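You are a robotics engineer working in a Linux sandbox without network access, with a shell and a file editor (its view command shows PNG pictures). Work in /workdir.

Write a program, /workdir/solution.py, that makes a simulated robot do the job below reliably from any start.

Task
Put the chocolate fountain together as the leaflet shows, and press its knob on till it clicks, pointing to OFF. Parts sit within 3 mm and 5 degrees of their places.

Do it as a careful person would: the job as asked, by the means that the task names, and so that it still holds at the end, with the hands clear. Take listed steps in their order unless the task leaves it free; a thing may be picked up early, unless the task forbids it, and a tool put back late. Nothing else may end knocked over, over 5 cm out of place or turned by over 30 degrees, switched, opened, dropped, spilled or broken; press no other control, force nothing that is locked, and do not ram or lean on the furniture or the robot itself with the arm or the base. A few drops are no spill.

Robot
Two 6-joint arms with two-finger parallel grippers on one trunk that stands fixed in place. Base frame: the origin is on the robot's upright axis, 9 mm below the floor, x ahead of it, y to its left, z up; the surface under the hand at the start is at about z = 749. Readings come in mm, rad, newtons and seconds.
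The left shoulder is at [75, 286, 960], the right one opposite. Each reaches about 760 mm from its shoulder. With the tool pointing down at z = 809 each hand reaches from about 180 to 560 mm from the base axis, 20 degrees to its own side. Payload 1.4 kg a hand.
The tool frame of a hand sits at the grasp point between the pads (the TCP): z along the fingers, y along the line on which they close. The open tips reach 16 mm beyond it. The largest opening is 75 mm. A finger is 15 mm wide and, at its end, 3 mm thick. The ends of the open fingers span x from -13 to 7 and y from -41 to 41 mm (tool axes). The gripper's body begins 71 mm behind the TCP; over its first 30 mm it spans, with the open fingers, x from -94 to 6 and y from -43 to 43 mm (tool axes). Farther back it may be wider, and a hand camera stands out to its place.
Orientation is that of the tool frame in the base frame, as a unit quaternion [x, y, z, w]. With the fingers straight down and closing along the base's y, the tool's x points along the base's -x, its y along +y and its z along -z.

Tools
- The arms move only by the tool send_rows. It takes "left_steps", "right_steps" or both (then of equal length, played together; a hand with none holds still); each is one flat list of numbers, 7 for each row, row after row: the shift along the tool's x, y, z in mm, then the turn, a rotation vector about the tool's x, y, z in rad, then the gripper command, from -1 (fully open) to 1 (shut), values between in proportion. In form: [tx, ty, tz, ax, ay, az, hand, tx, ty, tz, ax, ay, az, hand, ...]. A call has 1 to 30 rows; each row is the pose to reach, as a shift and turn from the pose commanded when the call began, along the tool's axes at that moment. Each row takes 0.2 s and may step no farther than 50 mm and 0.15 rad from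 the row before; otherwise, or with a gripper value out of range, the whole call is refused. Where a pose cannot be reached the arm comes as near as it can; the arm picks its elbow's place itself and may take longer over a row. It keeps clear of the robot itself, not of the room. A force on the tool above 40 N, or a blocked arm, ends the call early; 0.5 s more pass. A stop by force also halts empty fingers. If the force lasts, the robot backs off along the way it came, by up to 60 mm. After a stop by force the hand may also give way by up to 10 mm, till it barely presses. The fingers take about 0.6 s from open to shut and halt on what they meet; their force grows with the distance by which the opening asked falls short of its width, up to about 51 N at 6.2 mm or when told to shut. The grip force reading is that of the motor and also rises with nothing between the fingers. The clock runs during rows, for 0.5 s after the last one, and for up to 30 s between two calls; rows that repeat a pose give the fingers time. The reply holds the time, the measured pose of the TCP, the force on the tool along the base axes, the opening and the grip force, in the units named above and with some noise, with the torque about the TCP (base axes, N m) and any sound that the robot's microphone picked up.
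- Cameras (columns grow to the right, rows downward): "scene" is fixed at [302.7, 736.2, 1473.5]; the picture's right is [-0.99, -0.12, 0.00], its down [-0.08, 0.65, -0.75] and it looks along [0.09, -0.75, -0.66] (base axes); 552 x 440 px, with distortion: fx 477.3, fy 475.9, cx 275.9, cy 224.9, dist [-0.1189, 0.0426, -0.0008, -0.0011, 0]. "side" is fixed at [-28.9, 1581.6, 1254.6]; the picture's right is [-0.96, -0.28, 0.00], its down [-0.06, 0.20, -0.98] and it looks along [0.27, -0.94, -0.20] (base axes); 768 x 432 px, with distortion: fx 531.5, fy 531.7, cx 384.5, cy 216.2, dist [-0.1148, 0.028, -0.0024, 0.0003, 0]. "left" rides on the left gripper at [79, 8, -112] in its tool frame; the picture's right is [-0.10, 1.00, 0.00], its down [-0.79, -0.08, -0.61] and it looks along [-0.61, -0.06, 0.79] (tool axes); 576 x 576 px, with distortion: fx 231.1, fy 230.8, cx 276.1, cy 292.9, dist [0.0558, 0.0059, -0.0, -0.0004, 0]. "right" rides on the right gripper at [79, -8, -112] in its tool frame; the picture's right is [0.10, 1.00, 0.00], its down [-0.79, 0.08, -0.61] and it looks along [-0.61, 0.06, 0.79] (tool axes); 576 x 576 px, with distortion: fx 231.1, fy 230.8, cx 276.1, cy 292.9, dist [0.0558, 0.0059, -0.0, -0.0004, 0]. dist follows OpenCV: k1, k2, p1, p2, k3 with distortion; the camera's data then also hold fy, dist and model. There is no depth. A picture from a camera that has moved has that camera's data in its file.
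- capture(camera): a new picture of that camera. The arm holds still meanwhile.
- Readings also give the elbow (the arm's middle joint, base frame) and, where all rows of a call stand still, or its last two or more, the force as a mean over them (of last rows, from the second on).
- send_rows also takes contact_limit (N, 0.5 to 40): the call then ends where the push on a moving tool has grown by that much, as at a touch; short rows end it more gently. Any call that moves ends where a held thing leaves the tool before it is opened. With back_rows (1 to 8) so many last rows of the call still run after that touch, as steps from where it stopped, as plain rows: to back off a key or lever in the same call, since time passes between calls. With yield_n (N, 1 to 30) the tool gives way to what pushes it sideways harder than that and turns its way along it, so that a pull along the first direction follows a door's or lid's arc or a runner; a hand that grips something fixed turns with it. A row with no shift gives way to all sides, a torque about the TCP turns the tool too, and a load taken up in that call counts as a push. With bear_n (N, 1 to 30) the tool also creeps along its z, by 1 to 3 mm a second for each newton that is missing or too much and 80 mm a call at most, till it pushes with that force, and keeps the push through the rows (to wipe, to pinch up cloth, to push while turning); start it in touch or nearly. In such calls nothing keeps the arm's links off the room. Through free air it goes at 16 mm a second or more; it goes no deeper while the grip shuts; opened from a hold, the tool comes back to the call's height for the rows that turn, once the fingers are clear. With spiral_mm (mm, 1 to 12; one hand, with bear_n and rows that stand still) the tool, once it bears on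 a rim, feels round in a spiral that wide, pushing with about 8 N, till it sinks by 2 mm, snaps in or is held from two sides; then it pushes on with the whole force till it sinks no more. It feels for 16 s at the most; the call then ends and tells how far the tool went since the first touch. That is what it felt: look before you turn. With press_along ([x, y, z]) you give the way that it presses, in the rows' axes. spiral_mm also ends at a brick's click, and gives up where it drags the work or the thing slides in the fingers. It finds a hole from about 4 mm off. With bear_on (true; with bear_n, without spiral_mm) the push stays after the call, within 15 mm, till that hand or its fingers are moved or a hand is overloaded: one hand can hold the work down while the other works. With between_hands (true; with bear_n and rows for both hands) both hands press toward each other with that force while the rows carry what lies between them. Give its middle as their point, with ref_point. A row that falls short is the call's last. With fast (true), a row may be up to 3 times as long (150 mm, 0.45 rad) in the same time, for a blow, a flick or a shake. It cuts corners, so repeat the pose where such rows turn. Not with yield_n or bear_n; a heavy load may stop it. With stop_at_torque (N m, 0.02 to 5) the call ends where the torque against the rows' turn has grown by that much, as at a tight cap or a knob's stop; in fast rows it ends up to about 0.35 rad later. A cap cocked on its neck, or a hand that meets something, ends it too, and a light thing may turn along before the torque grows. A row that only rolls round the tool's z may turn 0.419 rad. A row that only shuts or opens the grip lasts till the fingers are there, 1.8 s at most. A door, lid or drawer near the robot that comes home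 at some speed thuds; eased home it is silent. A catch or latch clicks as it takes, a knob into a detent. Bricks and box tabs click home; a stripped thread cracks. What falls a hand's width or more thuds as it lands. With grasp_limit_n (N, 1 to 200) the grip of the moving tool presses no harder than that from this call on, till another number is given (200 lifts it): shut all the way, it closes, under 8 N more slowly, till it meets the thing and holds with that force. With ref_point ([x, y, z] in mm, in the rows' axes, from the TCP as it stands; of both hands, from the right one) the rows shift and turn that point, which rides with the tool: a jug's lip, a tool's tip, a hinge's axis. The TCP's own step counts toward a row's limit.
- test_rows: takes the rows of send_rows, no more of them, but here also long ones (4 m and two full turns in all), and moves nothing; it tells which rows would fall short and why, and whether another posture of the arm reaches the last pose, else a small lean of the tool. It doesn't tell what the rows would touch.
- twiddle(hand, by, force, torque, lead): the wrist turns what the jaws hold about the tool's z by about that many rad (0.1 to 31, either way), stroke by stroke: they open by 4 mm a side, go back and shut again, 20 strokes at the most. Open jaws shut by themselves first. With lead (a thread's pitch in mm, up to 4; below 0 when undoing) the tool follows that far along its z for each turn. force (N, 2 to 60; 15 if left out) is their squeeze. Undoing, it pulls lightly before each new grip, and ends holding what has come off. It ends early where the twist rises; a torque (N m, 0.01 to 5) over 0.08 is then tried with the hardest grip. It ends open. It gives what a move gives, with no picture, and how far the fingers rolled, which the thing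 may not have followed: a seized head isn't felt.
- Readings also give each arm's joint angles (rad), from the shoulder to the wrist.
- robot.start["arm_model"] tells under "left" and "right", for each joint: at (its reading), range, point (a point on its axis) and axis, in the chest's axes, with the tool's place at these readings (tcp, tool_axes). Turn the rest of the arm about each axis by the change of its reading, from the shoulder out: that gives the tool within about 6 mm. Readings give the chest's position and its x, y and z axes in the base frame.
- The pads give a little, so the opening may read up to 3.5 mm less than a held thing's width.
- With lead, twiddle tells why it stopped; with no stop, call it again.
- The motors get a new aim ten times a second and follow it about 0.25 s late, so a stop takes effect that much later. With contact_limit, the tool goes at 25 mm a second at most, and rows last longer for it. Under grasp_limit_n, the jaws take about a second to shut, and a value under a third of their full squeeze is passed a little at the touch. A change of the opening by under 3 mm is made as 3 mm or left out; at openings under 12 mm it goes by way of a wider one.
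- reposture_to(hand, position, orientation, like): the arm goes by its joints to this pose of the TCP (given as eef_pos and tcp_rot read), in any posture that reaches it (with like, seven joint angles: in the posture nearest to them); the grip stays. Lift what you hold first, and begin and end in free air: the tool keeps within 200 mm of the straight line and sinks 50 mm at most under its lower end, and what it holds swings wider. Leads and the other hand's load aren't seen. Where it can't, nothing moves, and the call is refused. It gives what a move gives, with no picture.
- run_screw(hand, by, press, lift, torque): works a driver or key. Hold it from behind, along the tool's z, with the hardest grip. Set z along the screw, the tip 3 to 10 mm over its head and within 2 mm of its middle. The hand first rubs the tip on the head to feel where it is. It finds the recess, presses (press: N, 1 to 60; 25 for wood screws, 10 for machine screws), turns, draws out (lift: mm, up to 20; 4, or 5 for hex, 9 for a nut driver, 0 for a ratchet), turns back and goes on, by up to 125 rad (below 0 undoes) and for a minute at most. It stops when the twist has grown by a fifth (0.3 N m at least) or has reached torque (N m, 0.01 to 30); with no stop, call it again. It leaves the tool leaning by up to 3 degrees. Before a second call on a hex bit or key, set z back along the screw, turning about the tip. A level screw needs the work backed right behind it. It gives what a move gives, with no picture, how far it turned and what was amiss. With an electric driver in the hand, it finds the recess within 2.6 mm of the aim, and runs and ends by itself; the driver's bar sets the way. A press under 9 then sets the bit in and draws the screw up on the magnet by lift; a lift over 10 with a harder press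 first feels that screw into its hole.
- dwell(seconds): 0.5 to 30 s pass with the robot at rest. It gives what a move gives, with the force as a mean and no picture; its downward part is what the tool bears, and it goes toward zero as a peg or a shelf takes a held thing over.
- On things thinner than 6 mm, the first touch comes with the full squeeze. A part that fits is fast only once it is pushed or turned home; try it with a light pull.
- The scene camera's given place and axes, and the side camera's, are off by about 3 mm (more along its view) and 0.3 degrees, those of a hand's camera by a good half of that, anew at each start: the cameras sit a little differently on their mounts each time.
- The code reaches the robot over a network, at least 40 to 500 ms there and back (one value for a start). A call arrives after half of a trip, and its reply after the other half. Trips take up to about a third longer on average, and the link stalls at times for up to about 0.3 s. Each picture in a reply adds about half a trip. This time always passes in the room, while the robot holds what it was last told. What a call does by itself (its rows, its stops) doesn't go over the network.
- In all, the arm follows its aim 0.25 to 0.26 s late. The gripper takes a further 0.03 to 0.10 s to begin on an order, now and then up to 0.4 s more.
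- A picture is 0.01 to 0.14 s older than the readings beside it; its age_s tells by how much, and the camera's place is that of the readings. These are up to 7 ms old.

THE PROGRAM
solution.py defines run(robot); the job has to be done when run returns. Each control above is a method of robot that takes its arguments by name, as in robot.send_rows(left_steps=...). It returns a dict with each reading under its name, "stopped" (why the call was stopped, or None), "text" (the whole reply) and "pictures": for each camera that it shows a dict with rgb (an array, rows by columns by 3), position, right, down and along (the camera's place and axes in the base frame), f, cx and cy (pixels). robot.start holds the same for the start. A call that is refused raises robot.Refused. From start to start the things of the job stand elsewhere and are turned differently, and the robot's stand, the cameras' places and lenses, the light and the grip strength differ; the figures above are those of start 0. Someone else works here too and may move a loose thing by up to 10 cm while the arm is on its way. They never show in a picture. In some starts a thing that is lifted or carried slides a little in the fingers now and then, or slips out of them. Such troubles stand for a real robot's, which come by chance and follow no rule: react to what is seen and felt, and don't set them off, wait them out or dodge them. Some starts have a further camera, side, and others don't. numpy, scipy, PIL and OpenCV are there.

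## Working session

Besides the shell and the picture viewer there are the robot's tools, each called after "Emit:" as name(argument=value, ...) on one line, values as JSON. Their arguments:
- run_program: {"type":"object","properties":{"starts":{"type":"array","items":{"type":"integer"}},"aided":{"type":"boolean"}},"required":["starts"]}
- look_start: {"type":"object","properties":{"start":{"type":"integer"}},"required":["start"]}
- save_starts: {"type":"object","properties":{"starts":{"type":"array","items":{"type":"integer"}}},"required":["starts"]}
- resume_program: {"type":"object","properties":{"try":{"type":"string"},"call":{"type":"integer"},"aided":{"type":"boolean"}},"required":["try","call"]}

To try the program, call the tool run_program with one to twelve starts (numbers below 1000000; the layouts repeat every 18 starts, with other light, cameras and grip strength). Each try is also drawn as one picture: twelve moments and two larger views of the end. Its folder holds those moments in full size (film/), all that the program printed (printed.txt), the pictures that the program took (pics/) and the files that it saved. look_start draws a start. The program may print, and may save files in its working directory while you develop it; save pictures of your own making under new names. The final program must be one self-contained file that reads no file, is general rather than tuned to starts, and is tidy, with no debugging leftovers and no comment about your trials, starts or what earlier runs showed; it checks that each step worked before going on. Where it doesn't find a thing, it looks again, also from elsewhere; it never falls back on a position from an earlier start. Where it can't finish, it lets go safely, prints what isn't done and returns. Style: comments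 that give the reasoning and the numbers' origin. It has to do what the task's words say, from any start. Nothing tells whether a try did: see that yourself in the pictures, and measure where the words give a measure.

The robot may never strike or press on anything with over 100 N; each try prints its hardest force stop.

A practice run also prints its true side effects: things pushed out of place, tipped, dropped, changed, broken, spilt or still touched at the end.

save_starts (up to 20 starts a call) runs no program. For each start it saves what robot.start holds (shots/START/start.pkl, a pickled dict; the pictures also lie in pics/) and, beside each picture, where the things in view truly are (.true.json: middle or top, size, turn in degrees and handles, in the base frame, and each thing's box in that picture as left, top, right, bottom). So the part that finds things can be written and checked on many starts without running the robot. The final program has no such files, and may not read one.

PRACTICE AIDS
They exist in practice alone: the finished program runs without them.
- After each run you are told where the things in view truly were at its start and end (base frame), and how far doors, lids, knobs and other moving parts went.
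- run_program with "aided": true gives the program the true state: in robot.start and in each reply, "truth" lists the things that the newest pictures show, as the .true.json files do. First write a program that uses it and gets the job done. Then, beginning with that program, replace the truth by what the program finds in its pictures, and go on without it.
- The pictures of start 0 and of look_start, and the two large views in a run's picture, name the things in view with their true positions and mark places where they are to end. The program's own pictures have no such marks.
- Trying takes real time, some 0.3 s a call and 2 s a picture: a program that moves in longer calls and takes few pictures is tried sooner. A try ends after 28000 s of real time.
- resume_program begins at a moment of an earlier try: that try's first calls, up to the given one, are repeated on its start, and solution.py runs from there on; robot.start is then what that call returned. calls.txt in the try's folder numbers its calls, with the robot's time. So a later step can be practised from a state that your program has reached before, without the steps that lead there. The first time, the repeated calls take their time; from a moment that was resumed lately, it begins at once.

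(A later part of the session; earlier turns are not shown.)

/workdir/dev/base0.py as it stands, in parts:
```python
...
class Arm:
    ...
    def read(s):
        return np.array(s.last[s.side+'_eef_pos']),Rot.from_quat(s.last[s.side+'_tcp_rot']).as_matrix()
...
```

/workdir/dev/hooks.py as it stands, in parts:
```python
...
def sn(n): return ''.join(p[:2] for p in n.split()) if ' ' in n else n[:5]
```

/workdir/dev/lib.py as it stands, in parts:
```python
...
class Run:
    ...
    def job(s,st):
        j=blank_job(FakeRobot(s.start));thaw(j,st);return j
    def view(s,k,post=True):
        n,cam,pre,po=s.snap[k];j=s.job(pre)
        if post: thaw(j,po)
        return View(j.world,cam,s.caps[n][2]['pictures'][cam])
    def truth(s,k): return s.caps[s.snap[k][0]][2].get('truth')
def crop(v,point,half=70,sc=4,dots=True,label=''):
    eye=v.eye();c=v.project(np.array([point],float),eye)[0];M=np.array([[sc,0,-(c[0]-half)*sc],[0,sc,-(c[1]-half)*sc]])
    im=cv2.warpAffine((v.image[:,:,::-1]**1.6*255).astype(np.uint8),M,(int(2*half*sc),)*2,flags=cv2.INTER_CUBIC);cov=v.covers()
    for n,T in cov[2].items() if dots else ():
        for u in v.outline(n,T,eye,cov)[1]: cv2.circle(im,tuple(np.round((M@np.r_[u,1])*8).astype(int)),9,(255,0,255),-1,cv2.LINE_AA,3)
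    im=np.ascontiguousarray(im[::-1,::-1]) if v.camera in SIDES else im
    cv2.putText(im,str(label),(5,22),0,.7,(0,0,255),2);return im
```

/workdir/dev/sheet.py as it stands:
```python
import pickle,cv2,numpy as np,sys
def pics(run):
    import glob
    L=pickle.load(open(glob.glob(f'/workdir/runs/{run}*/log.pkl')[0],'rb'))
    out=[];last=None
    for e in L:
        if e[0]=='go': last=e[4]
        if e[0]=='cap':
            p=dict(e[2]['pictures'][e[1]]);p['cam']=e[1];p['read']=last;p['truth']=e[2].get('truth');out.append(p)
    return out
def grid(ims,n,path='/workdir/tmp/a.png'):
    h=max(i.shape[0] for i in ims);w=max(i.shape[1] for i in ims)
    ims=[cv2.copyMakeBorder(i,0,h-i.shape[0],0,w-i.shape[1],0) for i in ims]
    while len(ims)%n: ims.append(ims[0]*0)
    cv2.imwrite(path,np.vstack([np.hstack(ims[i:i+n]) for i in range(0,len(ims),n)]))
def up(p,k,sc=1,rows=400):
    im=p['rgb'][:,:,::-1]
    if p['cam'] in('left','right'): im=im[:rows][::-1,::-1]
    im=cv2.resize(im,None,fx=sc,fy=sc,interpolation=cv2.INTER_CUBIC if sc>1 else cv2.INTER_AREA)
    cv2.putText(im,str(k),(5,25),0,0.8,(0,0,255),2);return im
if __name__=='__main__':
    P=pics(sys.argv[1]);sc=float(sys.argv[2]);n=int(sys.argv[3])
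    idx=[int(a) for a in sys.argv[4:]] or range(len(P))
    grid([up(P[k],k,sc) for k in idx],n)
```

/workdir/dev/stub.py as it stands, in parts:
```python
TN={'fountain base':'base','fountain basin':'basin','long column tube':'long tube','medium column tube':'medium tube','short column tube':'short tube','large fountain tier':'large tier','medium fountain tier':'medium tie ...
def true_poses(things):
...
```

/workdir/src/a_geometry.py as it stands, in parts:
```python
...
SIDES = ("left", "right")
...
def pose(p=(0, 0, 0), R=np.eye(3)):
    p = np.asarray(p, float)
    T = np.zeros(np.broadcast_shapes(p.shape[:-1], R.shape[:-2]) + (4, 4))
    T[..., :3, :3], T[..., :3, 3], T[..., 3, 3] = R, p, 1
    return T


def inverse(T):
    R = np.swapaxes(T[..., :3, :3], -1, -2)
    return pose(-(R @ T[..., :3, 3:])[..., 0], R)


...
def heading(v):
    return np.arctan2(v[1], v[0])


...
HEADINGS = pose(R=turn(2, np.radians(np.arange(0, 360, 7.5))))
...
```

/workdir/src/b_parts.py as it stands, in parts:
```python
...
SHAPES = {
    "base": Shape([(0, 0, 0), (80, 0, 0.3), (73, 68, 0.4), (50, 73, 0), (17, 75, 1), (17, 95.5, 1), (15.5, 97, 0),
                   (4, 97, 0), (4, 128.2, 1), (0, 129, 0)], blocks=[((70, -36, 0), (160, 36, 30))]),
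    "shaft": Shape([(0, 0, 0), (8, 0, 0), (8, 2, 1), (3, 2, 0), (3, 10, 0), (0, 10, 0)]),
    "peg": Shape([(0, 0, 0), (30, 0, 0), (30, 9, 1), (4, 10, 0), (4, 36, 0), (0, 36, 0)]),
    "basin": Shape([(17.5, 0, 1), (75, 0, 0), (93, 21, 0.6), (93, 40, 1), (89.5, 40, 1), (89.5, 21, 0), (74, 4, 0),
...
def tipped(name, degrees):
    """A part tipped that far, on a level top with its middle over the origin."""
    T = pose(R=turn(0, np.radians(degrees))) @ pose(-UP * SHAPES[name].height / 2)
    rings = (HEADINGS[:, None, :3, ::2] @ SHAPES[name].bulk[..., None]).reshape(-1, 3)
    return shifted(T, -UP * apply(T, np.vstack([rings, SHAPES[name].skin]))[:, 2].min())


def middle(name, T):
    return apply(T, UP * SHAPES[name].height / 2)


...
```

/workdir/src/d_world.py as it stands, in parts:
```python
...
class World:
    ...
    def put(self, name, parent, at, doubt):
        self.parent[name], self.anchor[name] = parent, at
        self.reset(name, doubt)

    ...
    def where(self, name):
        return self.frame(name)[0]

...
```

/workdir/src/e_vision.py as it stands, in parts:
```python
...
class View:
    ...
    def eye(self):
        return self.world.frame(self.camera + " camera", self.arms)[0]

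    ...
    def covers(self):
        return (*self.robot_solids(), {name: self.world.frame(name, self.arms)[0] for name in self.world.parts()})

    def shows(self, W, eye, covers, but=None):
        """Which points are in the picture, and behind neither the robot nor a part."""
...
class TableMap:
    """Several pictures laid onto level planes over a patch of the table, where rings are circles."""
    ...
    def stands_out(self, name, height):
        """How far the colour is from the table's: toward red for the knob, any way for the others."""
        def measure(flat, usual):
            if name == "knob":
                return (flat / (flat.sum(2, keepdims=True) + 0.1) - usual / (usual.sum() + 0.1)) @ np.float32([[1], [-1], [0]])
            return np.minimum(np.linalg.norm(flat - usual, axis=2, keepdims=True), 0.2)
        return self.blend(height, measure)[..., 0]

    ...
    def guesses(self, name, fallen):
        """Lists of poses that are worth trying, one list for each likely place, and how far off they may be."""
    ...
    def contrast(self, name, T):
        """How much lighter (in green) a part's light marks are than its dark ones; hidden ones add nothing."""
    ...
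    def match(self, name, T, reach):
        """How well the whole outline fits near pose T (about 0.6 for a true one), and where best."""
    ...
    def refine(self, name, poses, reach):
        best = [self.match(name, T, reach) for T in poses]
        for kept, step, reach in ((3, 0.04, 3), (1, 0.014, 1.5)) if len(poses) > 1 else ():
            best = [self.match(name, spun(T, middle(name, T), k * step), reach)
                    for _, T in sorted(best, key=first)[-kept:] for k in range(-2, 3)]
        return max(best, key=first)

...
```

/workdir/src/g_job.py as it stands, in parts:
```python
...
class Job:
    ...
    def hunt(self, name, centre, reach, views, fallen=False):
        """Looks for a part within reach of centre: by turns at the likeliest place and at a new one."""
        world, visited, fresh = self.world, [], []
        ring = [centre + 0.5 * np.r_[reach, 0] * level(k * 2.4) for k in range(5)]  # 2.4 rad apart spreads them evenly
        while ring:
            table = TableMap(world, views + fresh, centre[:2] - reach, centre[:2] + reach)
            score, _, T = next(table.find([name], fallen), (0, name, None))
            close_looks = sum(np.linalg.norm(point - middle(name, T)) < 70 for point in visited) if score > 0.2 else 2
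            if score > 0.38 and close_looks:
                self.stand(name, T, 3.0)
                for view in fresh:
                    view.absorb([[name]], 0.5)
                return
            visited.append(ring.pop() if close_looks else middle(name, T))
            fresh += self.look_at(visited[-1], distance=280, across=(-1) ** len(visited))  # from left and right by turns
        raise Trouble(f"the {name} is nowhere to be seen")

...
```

Emit:
run_program(starts=[23,27,31,34], aided=true)

```text
start 23: the program ran to its end; ended at 740 s after 240 calls; force stops 0; side effects: none; picture: runs/023_start23/film.png
truly, at the start (base frame, mm): fountain base middle [516.0, -112.0, 805.0], turned 92.0 degrees; fountain basin middle [386.0, 105.0, 760.0], turned -71.0 degrees; long column tube middle [446.0, -327.0, 790.0], turned 118.0 degrees; large fountain tier middle [342.0, -441.0, 758.0], turned 94.0 degrees; medium column tube middle [345.0, -292.0, 778.0], turned -43.0 degrees; medium fountain tier middle [502.0, -462.0, 756.0], turned 86.0 degrees; short column tube middle [583.0, -246.0, 770.0], turned 43.0 degrees; small fountain tier middle [589.0, 86.0, 754.0], turned -28.0 degrees; fountain crown middle [310.0, -91.0, 758.0], turned -135.0 degrees; fountain auger middle [644.0, -390.0, 846.0], turned -95.0 degrees; fountain knob middle [362.0, -196.0, 752.0], turned 94.0 degrees; green lead middle [411.0, -612.0, 743.0]; drying peg middle [644.0, -390.0, 758.0], turned -95.0 degrees; green plug middle [546.0, -577.0, 748.0], turned -86.0 degrees
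truly, at the end (base frame, mm): fountain base middle [496.0, -110.0, 805.0], turned 68.0 degrees; fountain basin middle [386.0, 105.0, 760.0], turned -71.0 degrees; long column tube middle [446.0, -339.0, 790.0], turned 122.0 degrees; large fountain tier middle [342.0, -441.0, 758.0], turned 94.0 degrees; medium column tube middle [631.0, -288.0, 761.0], turned -92.0 degrees; medium fountain tier middle [502.0, -462.0, 756.0], turned 86.0 degrees; short column tube middle [455.0, -237.0, 761.0], turned 103.0 degrees; small fountain tier middle [589.0, 86.0, 754.0], turned -28.0 degrees; fountain crown middle [292.0, -100.0, 758.0], turned -134.0 degrees; fountain auger middle [644.0, -390.0, 846.0], turned -95.0 degrees; fountain knob middle [360.0, -271.0, 752.0], turned 83.0 degrees
truly, parts that move: date tag printer roll cover turns from 0 (shut) to 100 (open) degrees: -0 at the start, -0 to -0 on the way, -0 at the end

start 27: the program ran to its end; ended at 1411 s after 433 calls; force stops 0; side effects: none; picture: runs/023_start27/film.png
truly, at the start (base frame, mm): fountain base middle [539.0, 88.0, 799.0], turned 103.0 degrees; fountain basin middle [306.0, 259.0, 755.0], turned -75.0 degrees; long column tube middle [557.0, 248.0, 785.0], turned -59.0 degrees; large fountain tier middle [380.0, -231.0, 753.0], turned -10.0 degrees; medium column tube middle [377.0, 36.0, 773.0], turned -22.0 degrees; medium fountain tier middle [669.0, -220.0, 751.0], turned 46.0 degrees; short column tube middle [368.0, -77.0, 765.0], turned -171.0 degrees; small fountain tier middle [551.0, 371.0, 749.0], turned -152.0 degrees; fountain crown middle [552.0, -67.0, 753.0], turned 106.0 degrees; fountain auger middle [694.0, -66.0, 841.0], turned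 -73.0 degrees; fountain knob middle [307.0, 44.0, 747.0], turned 158.0 degrees
truly, at the end (base frame, mm): fountain base middle [539.0, 88.0, 799.0], turned 103.0 degrees; fountain basin middle [306.0, 259.0, 755.0], turned -75.0 degrees; long column tube middle [578.0, 246.0, 756.0], turned -96.0 degrees; large fountain tier middle [379.0, -233.0, 753.0], turned -10.0 degrees; medium column tube middle [631.0, -167.0, 756.0], turned 95.0 degrees; medium fountain tier middle [669.0, -220.0, 751.0], turned 46.0 degrees; short column tube middle [361.0, -103.0, 756.0], turned -142.0 degrees; small fountain tier middle [551.0, 371.0, 749.0], turned -152.0 degrees; fountain crown middle [637.0, -56.0, 753.0], turned 110.0 degrees; fountain auger middle [459.0, -90.0, 747.0], turned 122.0 degrees; fountain knob middle [393.0, 6.0, 746.0], turned -32.0 degrees
truly, parts that move: date tag printer roll cover turns from 0 (shut) to 100 (open) degrees: 17.9 at the start, 17.9 to 17.9 on the way, 17.9 at the end; date tag printer friday key slides from 0 (shut) to 4 (open) mm: -0 at the start, -0 to -0 on the way, -0 at the end

start 31: the program ran to its end; ended at 974 s after 303 calls; force stops 0; side effects: none; picture: runs/023_start31/film.png
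truly, at the start (base frame, mm): fountain base middle [526.0, -215.0, 804.0], turned 79.0 degrees; fountain basin middle [400.0, 88.0, 760.0], turned -171.0 degrees; long column tube middle [542.0, -65.0, 790.0], turned 2.0 degrees; large fountain tier middle [314.0, -433.0, 757.0], turned 80.0 degrees; medium column tube middle [359.0, -192.0, 778.0], turned 17.0 degrees; medium fountain tier middle [445.0, -551.0, 756.0], turned 161.0 degrees; short column tube middle [286.0, -233.0, 770.0], turned 168.0 degrees; small fountain tier middle [631.0, 21.0, 754.0], turned -22.0 degrees; fountain crown middle [459.0, -354.0, 758.0], turned -59.0 degrees; fountain auger middle [625.0, -413.0, 846.0], turned -68.0 degrees; fountain knob middle [621.0, -78.0, 752.0], turned -156.0 degrees; drying peg middle [625.0, -413.0, 758.0], turned -68.0 degrees
truly, at the end (base frame, mm): fountain base middle [526.0, -215.0, 804.0], turned 79.0 degrees; fountain basin middle [400.0, 88.0, 760.0], turned -171.0 degrees; long column tube middle [298.0, -281.0, 761.0], turned -104.0 degrees; large fountain tier middle [314.0, -433.0, 757.0], turned 80.0 degrees; medium column tube middle [542.0, -350.0, 761.0], turned -97.0 degrees; medium fountain tier middle [445.0, -551.0, 756.0], turned 161.0 degrees; short column tube middle [447.0, -116.0, 761.0], turned -81.0 degrees; small fountain tier middle [631.0, 21.0, 754.0], turned -22.0 degrees; fountain crown middle [581.0, -426.0, 763.0], turned -143.0 degrees; fountain auger middle [625.0, -413.0, 846.0], turned -67.0 degrees; fountain knob middle [398.0, -45.0, 752.0], turned -50.0 degrees
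truly, parts that move: date tag printer roll cover turns from 0 (shut) to 100 (open) degrees: -0 at the start, -0 to -0 on the way, -0 at the end

start 34: the program ran to its end; ended at 833 s after 263 calls; force stops 0; side effects: none; picture: runs/023_start34/film.png
truly, at the start (base frame, mm): fountain base middle [486.0, -25.0, 797.0], turned 89.0 degrees; fountain basin middle [336.0, 170.0, 752.0], turned -84.0 degrees; long column tube middle [508.0, 148.0, 782.0], turned -46.0 degrees; large fountain tier middle [316.0, -338.0, 750.0], turned -96.0 degrees; medium column tube middle [307.0, -217.0, 770.0], turned 30.0 degrees; medium fountain tier middle [507.0, -393.0, 748.0], turned -176.0 degrees; short column tube middle [554.0, -221.0, 762.0], turned 48.0 degrees; small fountain tier middle [558.0, 267.0, 746.0], turned 97.0 degrees; fountain crown middle [710.0, -286.0, 750.0], turned 103.0 degrees; fountain auger middle [613.0, -342.0, 838.0], turned -96.0 degrees; fountain knob middle [266.0, -16.0, 744.0], turned -40.0 degrees; drying peg middle [613.0, -342.0, 750.0], turned -96.0 degrees; green lead middle [413.0, -551.0, 735.0]; green plug middle [547.0, -512.0, 740.0], turned -84.0 degrees
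truly, at the end (base frame, mm): fountain base middle [470.0, -24.0, 797.0], turned 67.0 degrees; fountain basin middle [336.0, 170.0, 752.0], turned -84.0 degrees; long column tube middle [434.0, -250.0, 782.0], turned -60.0 degrees; large fountain tier middle [316.0, -338.0, 750.0], turned -96.0 degrees; medium column tube middle [396.0, -288.0, 754.0], turned 30.0 degrees; medium fountain tier middle [507.0, -393.0, 748.0], turned -176.0 degrees; short column tube middle [527.0, -191.0, 754.0], turned 106.0 degrees; small fountain tier middle [558.0, 267.0, 746.0], turned 97.0 degrees; fountain crown middle [591.0, -157.0, 750.0], turned 0.0 degrees; fountain auger middle [613.0, -342.0, 838.0], turned -96.0 degrees; fountain knob middle [318.0, -99.0, 744.0], turned -79.0 degrees
truly, parts that move: date tag printer roll cover turns from 0 (shut) to 100 (open) degrees: -0 at the start, -0 to -0 on the way, -0 at the end
```

```bash
cd /workdir; for s in 23 27 31 34; do echo == $s; grep -E 'RESULT|find [a-z]+:[0-9.@,-]+$|Trouble|DRAG|Error|left the tool' runs/023_start$s/printed.txt | sed -E 's/ +/ /g; s/ cpu.*//; s/!! Trouble the/!/; s/ is nowhere to be seen/ nowhere/; s/ find [a-z]+:0//' | cut -c1-130 | awk '/RESULT/{print substr($0,7);next}{printf "%s ",$0}' | cut -c1-420; done
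```

```text
== 23
 24 88s DRAG base right p25 y30 w34 c1 .68@455,-95 .67@454,-94  base [ 492.1 -109.3 807.8] tilt 0 axis 127 x -22 [([496.0, -110.0, 805.0], 68.0, 0)]
 [call 57 send_rows ['stopped in row 10 (left hand): the held thing left the tool; the commanded pose is now the measured one'] st  ! left arm was stopped: stopped in row 10 (left hand): the held thing left the tool; the commanded pose is now the measured one  crown [309.9 -92. 760.9] tilt 0 axis 180 x 0 [([292.0, -100.0, 758.0], -134.0, 0)]
.19@428,-239 .15@347,-48 .25@579,-167 .11@379,11 .15@431,-239 .15@348,-48  ! short tube nowhere .14@548,42 .14@546,42 .16@544,73 .18@483,-600 .20@365,-716 .15@335,-602  ! short tube nowhere  short tube [ 434.9 -238.1 772.6] tilt 0 axis 76 x -0 [([455.0, -237.0, 761.0], 103.0, 98)]
.14@403,-186 .22@462,-179 .18@719,-230 .22@720,-228 .23@719,-227 .23@718,-229 .23@717,-227  ! medium tube nowhere .31@426,39 .27@325,-134 .25@276,-91 .22@377,-618 .24@323,-777 .18@465,-179 .19@275,-91 .19@462,-181 .18@275,-91  ! medium tube nowhere  medium tube [ 573.6 -284.9 780.2] tilt 0 axis -116 x 0 [([631.0, -288.0, 761.0], -92.0, 90)]
 [call 168 send_rows ['stopped in row 6 (right hand): the held thing left the tool; the commanded pose is now the measured one'] s  ! right arm was stopped: stopped in row 6 (right hand): the held thing left the tool; the commanded pose is now the measured one  long tube [ 448.2 -326.5 792.1] tilt 0 axis 0 x -0 [([446.0, -339.0, 790.0], 122.0, 0)]
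.23@404,-428 .22@464,-179 .19@459,-169 .21@715,-233 .21@719,-227 .23@718,-227 .23@719,-229 .24@717,-229  ! medium tube nowhere .38@426,39 .24@528,68 .30@937,-464 .23@403,-428 .18@461,-179 .22@283,-116 .18@332,-782 .20@196,6 .19@536,-877 .19@538,-873  ! medium tube nowhere  knob [ 344.8 -280.7 754.1] tilt 0 axis -60 x 0 [([360.0, -271.0, 752.0], 83.0, 122)]
== 27
 base [458.4 102. 801.9] tilt 0 axis 174 x 146 [([539.0, 88.0, 799.0], 103.0, 0)]
.50@275,-343 .34@613,-66 .34@613,-64 .32@613,-67 .32@613,-64 .30@613,-65 .30@610,-63  ! crown nowhere .50@280,-362 .42@170,40 .42@175,242 .35@743,-591 .38@179,57  crown [194.1 59.3 758.9] tilt 74 axis 13 x 103 [([631.0, -64.0, 753.0], 111.0, 180)]
.22@183,102 .15@336,-101 .15@133,73 .15@133,72 .15@133,73 .14@181,127  ! short tube nowhere .35@285,180 .25@688,-390 .22@605,-81 .30@602,-76 .28@600,-77 .28@625,-64 .28@334,-534 .22@601,-77 .28@625,-64  ! short tube nowhere  short tube [341.3 -86.4 763.1] tilt 0 axis 63 x 0 [([364.0, -105.0, 756.0], -142.0, 90)]
.29@596,-77 .35@594,-74 .29@620,-60 .28@620,-57 .30@621,-59 .30@620,-60  ! medium tube nowhere .30@598,-74 .34@594,-74 .30@621,-61 .24@594,-75 .25@619,-59 .21@717,110  ! medium tube nowhere  medium tube [ 543.5 -111. 770.6] tilt 0 axis -131 x 0 [([631.0, -167.0, 756.0], 95.0, 90)]
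.28@497,353 .27@496,346 .20@495,348 .17@466,466 .19@463,466 .15@498,348  ! long tube nowhere .30@590,-99 .26@497,353 .19@574,-89 .23@167,193 .20@168,185 .20@208,195 .20@165,183 .20@164,183 .21@165,185  ! long tube nowhere  long tube [505.4 254.9 782.4] tilt 0 axis -68 x -0 [([578.0, 246.0, 756.0], -96.0, 90)]
.56@492,80 .59@493,80 .44@518,252 .46@518,250 .32@597,-75 .35@594,-74 .31@619,-59 .30@621,-57 .32@620,-59 .31@620,-59  ! medium tube nowhere .35@518,280 .32@596,-75 .41@621,-56 .20@184,101 .22@190,102 .13@336,-102 .13@149,86 .22@190,101 .14@211,16  ! short tube nowhere .35@285,180 .25@688,-391 .23@554,434 .19@285,180 .22@151,-172 .21@151,-172 .25@363,-639 .20@231,128 .17@187,88 .19@198,121  ! short tube nowhere  knob
.38@560,-20 .23@383,-17 .21@307,-240 .20@385,-14 .20@387,-15 .38@559,-19 .31@597,-70 .31@596,-71 .29@619,-62 .26@619,-56 .26@620,-59 .25@620,-55  ! medium tube nowhere .40@522,275 .31@597,-71 .34@619,-56 .35@619,-55 .29@620,-56 .21@375,-33 .29@618,-55 .27@619,-56  ! medium tube nowhere  auger [479.2 -71.4 744.7] tilt 90 axis -148 x -58 [([459.0, -90.0, 747.0], 122.0, 90)]
== 31
 base [ 444.1 -209.1 801.9] tilt 0 axis 97 x 170 [([526.0, -215.0, 804.0], 79.0, 0)]
.46@580,-432 .36@580,-438 .37@579,-432 .36@576,-429 .36@577,-428 .36@577,-430  ! crown nowhere .46@581,-433 .36@582,-437 .36@582,-437 .36@582,-437 .40@126,-646 .34@198,-184 .34@196,-938 .34@581,-435 .34@582,-434  ! crown nowhere  crown [ 489.5 -405.7 753.2] tilt 0 axis -29 x 0 [([581.0, -426.0, 763.0], -143.0, 168)]
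.24@550,-282 .18@557,-277 .19@557,-277 .19@557,-277 .16@435,-122 .16@557,-277  ! short tube nowhere .34@580,-427 .33@559,-439 .32@561,-440 .32@561,-439 .26@113,274  ! left hand has no free view .25@157,-165 .25@157,-165  ! short tube nowhere  short tube [339.8 -66.3 765.3] tilt 0 axis -134 x -0 [([447.0, -116.0, 760.0], -80.0, 90)]
.30@566,-436 .32@569,-438 .30@568,-438 .29@193,-312 .26@568,-436 .25@461,-128 .27@398,-131 .28@398,-131  ! medium tube nowhere .29@567,-436 .32@568,-437 .31@569,-436 .39@398,-133 .27@568,-437 .29@568,-439 .29@569,-437  ! medium tube nowhere  medium tube [ 423.8 -345.6 773.4] tilt 0 axis 108 x -0 [([542.0, -350.0, 761.0], -97.0, 90)]
.32@341,-303 .28@483,-124 .28@482,-117 .29@190,-311 .30@190,-311 .30@190,-312 .29@190,-310 .29@190,-311  ! long tube nowhere .27@483,-124 .27@483,-126 .27@186,-264 .27@483,-126 .26@375,-136 .26@376,-136 .23@375,-136  ! long tube nowhere  long tube [ 358.8 -304.1 785.5] tilt 0 axis 112 x -0 [([298.0, -281.0, 761.0], -104.0, 90)]
.31@341,-303 .26@182,-376 .18@573,-215 .21@181,-379 .21@177,-379 .21@187,-306 .19@188,-303  ! long tube nowhere .24@398,-601 .23@200,-260 .37@412,-133 .21@207,-161 .41@106,-687 .19@197,-795 .21@209,-145 .21@210,-147 .20@197,-794  ! long tube nowhere  knob [ 392.6 -116.3 747.5] tilt 0 axis 123 x -0 [([398.0, -45.0, 752.0], -50.0, 0)]
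== 34
 24 89s DRAG base right p25 y45 w34 c1 .67@434,-9 .66@434,-9  base [471.1 -23.9 793.8] tilt 0 axis 45 x -23 [([470.0, -24.0, 797.0], 67.0, 0)]
.42@593,-154 .33@585,-160 .30@585,-161 .51@594,-158  crown [ 592.1 -157.7 747.1] tilt 179 axis 2 x 0 [([591.0, -157.0, 750.0], 0.0, 180)]
.20@501,-197 .23@501,-198 .22@501,-199 .19@501,-197 .20@501,-196 .19@500,-196  ! short tube nowhere .25@427,89 .19@501,-197 .21@500,-196 .22@501,-197 .16@256,-318 .18@500,-540 .17@498,-539  ! short tube nowhere  short tube [ 464.9 -208.4 759. ] tilt 0 axis 16 x -0 [([527.0, -191.0, 754.0], 106.0, 90)]
.19@538,-168 .19@451,-369 .22@542,-135 .16@452,-369 .18@452,-369 .15@452,-369  ! medium tube nowhere .25@618,-128 .28@485,-204 .25@543,166 .29@485,-202 .25@570,-169 .34@485,-204 .32@485,-203 .33@485,-203  ! medium tube nowhere  medium tube [ 337.9 -181.7 766.9] tilt 0 axis -144 x 0 [([396.0, -288.0, 754.0], 30.0, 90)]
.61@435,-249 .62@435,-249  long tube [ 435.7 -249.4 779. ] tilt 0 axis -125 x 0 [([434.0, -250.0, 782.0], -60.0, 0)]
.17@458,-372 .16@524,36 .27@542,-135 .19@520,-132 .17@452,-367 .16@455,-365  ! medium tube nowhere .37@618,-127 .20@539,167 .27@484,-202 .28@487,-211 .21@570,-170 .21@569,-170 .21@570,-170  ! medium tube nowhere  knob [306.9 -89.4 740.8] tilt 0 axis 72 x 0 [([318.0, -99.0, 744.0], -79.0, 0)]
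```

```bash
cd /workdir && cat > dev/fall.py <<'E'
exec(open('/workdir/dev/lib.py').read())
def cases():
    for st in (23,27,31,34):
        R=Run(f'023_start{st}');done=set()
        ns=sorted(R.state)
        for n in ns:
            s=R.state[n]
            if s[3]=='find_again' and s[4][0]!='base' and s[4][0] not in done and s[4][0] in s[2]['astray']:
                name=s[4][0];done.add(name)
                ks=[k for k,sp in enumerate(R.snap) if n<sp[0]<=([m for m in ns if m>n]+[9999])[0]][:4]
                tr=[t for k in ks for t in R.truth(k) if TN.get(t['name'])==name]
                yield R,st,name,ks,tr[-1]
def views_of(R,ks):
    V=[R.view(k) for k in ks];w=V[-1].world
    for v in V: v.world=w
    return w,V
if __name__=='__main__':
    ims=[]
    for R,st,name,ks,t in cases():
        print(st,name,ks,t['centre'],t['yaw'],t['tilt'])
        V=[R.view(k) for k in ks[1:]];c=np.array(t['centre'])
        V=[v for v in V if v.camera in SIDES]
        v=min(V,key=lambda v:np.linalg.norm(v.eye()[:3,3]-c)+1e3*(not v.shows(c[None],v.eye(),v.covers(),name)[0]))
        ims.append(crop(v,c,55,2,False,f'{st} {sn(name)}'))
    grid(ims,6)
E
python3 dev/fall.py
```

```text
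23 short tube [22, 23, 24, 25] [455.0, -237.0, 761.0] 103.0 98
23 medium tube [40, 41, 42, 43] [631.0, -288.0, 761.0] -92.0 90
27 crown [14, 15, 16, 17] [631.0, -64.0, 753.0] 111.0 180
27 short tube [31, 32, 33, 34] [364.0, -105.0, 756.0] -142.0 90
27 medium tube [52, 53, 54, 55] [631.0, -167.0, 756.0] 95.0 90
27 long tube [70, 71, 72, 73] [578.0, 246.0, 756.0] -96.0 90
27 auger [133, 134, 135, 136] [459.0, -90.0, 747.0] 122.0 90
31 crown [14, 15, 16, 17] [581.0, -426.0, 763.0] -143.0 168
31 short tube [35, 36, 37, 38] [447.0, -116.0, 760.0] -80.0 90
31 medium tube [54, 55, 56, 57] [542.0, -350.0, 761.0] -97.0 90
31 long tube [75, 76, 77, 78] [298.0, -281.0, 761.0] -104.0 90
34 crown [19, 20, 21, 22] [591.0, -157.0, 750.0] 0.0 180
34 short tube [28, 29, 30, 31] [527.0, -191.0, 754.0] 106.0 90
34 medium tube [47, 48, 49, 50] [396.0, -288.0, 754.0] 30.0 90
34 long tube [67, 68, 69, 70] [434.0, -250.0, 782.0] -60.0 0
```

View /workdir/tmp/a.png

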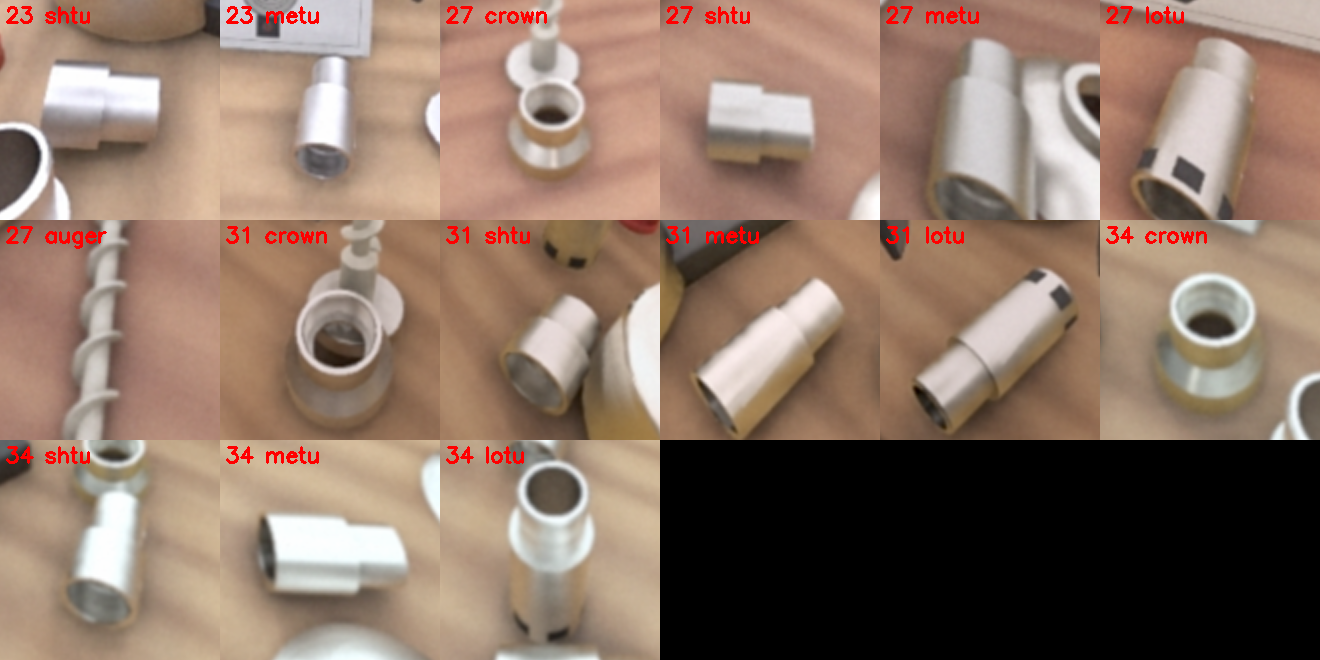

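```bash
cd /workdir && cat > tmp/f1.py <<'E'
__name__='x';exec(open('/workdir/dev/fall.py').read())
ims=[]
for R,st,name,ks,t in cases():
    if (st,name) not in ((23,'short tube'),(34,'medium tube'),(27,'auger'),(27,'medium tube')): continue
    w,V=views_of(R,ks[:3]);w.parent.pop(name,None);c=np.array(t['centre']);M=TableMap(w,V,c[:2]-220,c[:2]+220)
    f=M.stands_out(name,0.8*min(SHAPES[name].radius,25));ims.append(cv2.cvtColor((np.clip(f/0.2,0,1)*255).astype(np.uint8),cv2.COLOR_GRAY2BGR))
    rests=HEADINGS@tipped(name,90);s,T=M.refine(name,pose([*c[:2],w.where('table')[2,3]])@rests,9);print(st,name,s,middle(name,T),c,tipped(name,90)[:3,3])
    ims.append(crop(V[2],c,55,2.67,False));w.put(name,'table',inverse(w.where('table'))@T,np.zeros(6));ims[-1]=cv2.resize(crop(V[2],c,55,2.67),ims[-2].shape[:2])
grid(ims,4)
E
python3 tmp/f1.py
```

```text
23 short tube 0.3021379936092417 [ 454.5 -239.5  763.7] [ 455. -237.  761.] [ 0. 30. 21.]
27 medium tube 0.4114958980519528 [ 622.5 -167.   753.6] [ 631. -167.  756.] [ 0. 38. 21.]
27 auger 0.6052906993665557 [451.5 -88.2 743.8] [459. -90. 747.] [ 0. 96. 12.]
34 medium tube 0.4778671389193484 [ 397.2 -288.   749.9] [ 396. -288.  754.] [ 0. 38. 21.]
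```

View /workdir/tmp/a.png

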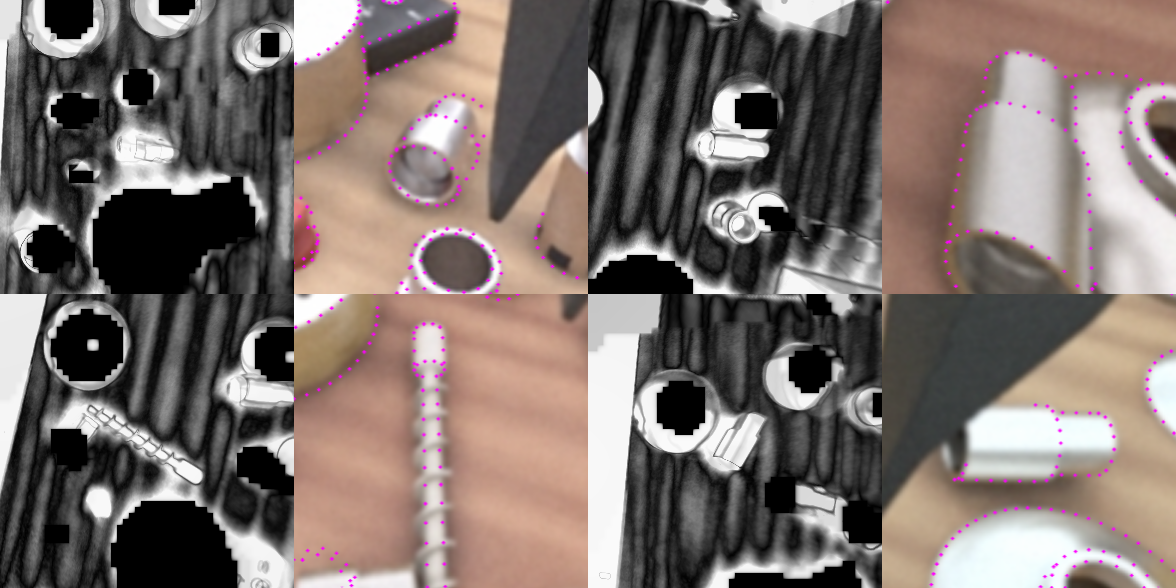

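```bash
cd /workdir && grep "find" runs/023_start27/printed.txt | head -7 | cut -c1-150; cat > tmp/f2.py <<'E'
exec(open('/workdir/dev/lib.py').read())
for st in (27,31):
    R=Run(f'023_start{st}');n=sorted(R.state)[1];j=R.job(R.state[n]);w=j.world
    V=[R.view(k) for k in range(10)]
    for v in V: v.world=w
    c=true_poses(R.start['truth'])['base'];print('true',c[:3,3],np.degrees(heading(c[:,0])),'believed',w.where('base')[:3,3]);c=c[:3,3]
    w.parent.pop('base');M=TableMap(w,V,c[:2]-200,c[:2]+200)
    for poses,reach in M.guesses('base',False):
        r=[M.match('base',T,reach) for T in poses];print(poses[0][:2,3],' '.join(f'{100*s:.0f}/{100*M.contrast("base",T):.0f}' for s,T in r));break
E
python3 tmp/f2.py
```

```text
      find base:0.57@488,74 basin:0.26@376,-218
      find basin:0.82@298,259 smti:0.76@543,372 meti:0.66@661,-221 lati:0.61@373,-231 base:0.60@492,79
      find shtu:0.66@359,-77 knob:0.64@298,44 crown:0.62@544,-67 metu:0.61@369,37 peg:0.59@685,-65 lotu:0.49@549,248
      find basin:0.83@298,259 smti:0.77@543,371 meti:0.69@660,-221 lati:0.65@372,-231 base:0.56@492,79
      find shtu:0.66@358,-77 crown:0.64@543,-67 knob:0.64@297,44 metu:0.61@369,36 peg:0.60@685,-65 lotu:0.49@548,247
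      find basin:0.84@298,259 smti:0.77@543,370 meti:0.69@660,-221 lati:0.65@371,-231 base:0.56@492,79
      find shtu:0.67@358,-77 knob:0.64@297,44 crown:0.64@542,-67 metu:0.62@368,37 peg:0.60@684,-65 lotu:0.49@548,247
true [500.  79. 735.] 13.000000000000005 believed [491.5  79.4 737.5]
[492.  80.] 49/-2 53/4 53/2 48/-3 50/2 49/-1 47/-2 49/-2 51/2 51/3 53/5 51/2 52/3 51/-1 51/-0 51/-1 52/1 51/-0 51/1 53/2 54/3 51/1 51/1 50/1 50/-1 50/-1 51/3 53/5 53/2 52/2 53/3 52/1 51/1 50/0 48/-0 51/5 49/3 49/5 49/-0 51/3 44/-8 48/-5 51/-2 49/-3 48/-1 49/1 48/1 49/1
true [ 486.7 -207.4  740. ] -11.000000000000004 believed [ 483.5 -216.   737.4]
[ 483.2 -215.4] 56/-2 57/1 53/-3 55/-2 54/-1 56/2 55/1 59/3 58/4 56/3 57/3 54/2 55/6 53/3 52/-0 53/3 53/2 54/1 54/-1 55/2 57/2 57/3 57/3 59/7 59/3 58/-1 58/-0 57/1 57/1 56/0 56/1 59/4 57/0 57/3 56/-1 57/2 53/-4 54/-1 53/-3 52/-0 52/-0 50/-1 51/0 51/0 53/2 55/0 58/3 58/3
```

```bash
cd /workdir && wc -l src/*.py && ls dev tmp | head -150
```

```text
  180 src/a_geometry.py
  194 src/b_parts.py
  116 src/c_arm.py
  137 src/d_world.py
  330 src/e_vision.py
  320 src/f_plan.py
  186 src/g_job.py
  312 src/h_carry.py
   95 src/i_run.py
 1870 total
dev:
aims.py
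base0.py
build.py
call.py
cam.py
dims.py
dry.py
ed.py
fall.py
fit0.py
fit1.py
hooks.py
kin1.py
kin2.py
kin3.py
lg
lib.py
miss.py
plot.py
pr
resurvey.py
sheet.py
show.py
stub.py
sum
trace.py

tmp:
a.png
b.png
calls.pkl
cmp.py
dry10.pkl
dry11.pkl
e10.py
e11.py
e12.py
e13.py
e22.py
e23.py
e8.py
e9.py
ed1.py
ed2.py
ed3.py
f1.py
f2.py
hs.py
k.py
k1.py
l43.py
lay.py
leaf.py
pc.py
pk.py
pk2.py
pk3.py
pk4.py
pk5.py
pl.py
plate.pkl
poses004.pkl
r1.py
r2.py
r3.py
r4.py
r5.py
r6.py
r7.py
s1.py
scenes0.png
scenes1.png
src_v1
src_v2
t1.py
t2.py
tab.py
tb1.py
v.py
```

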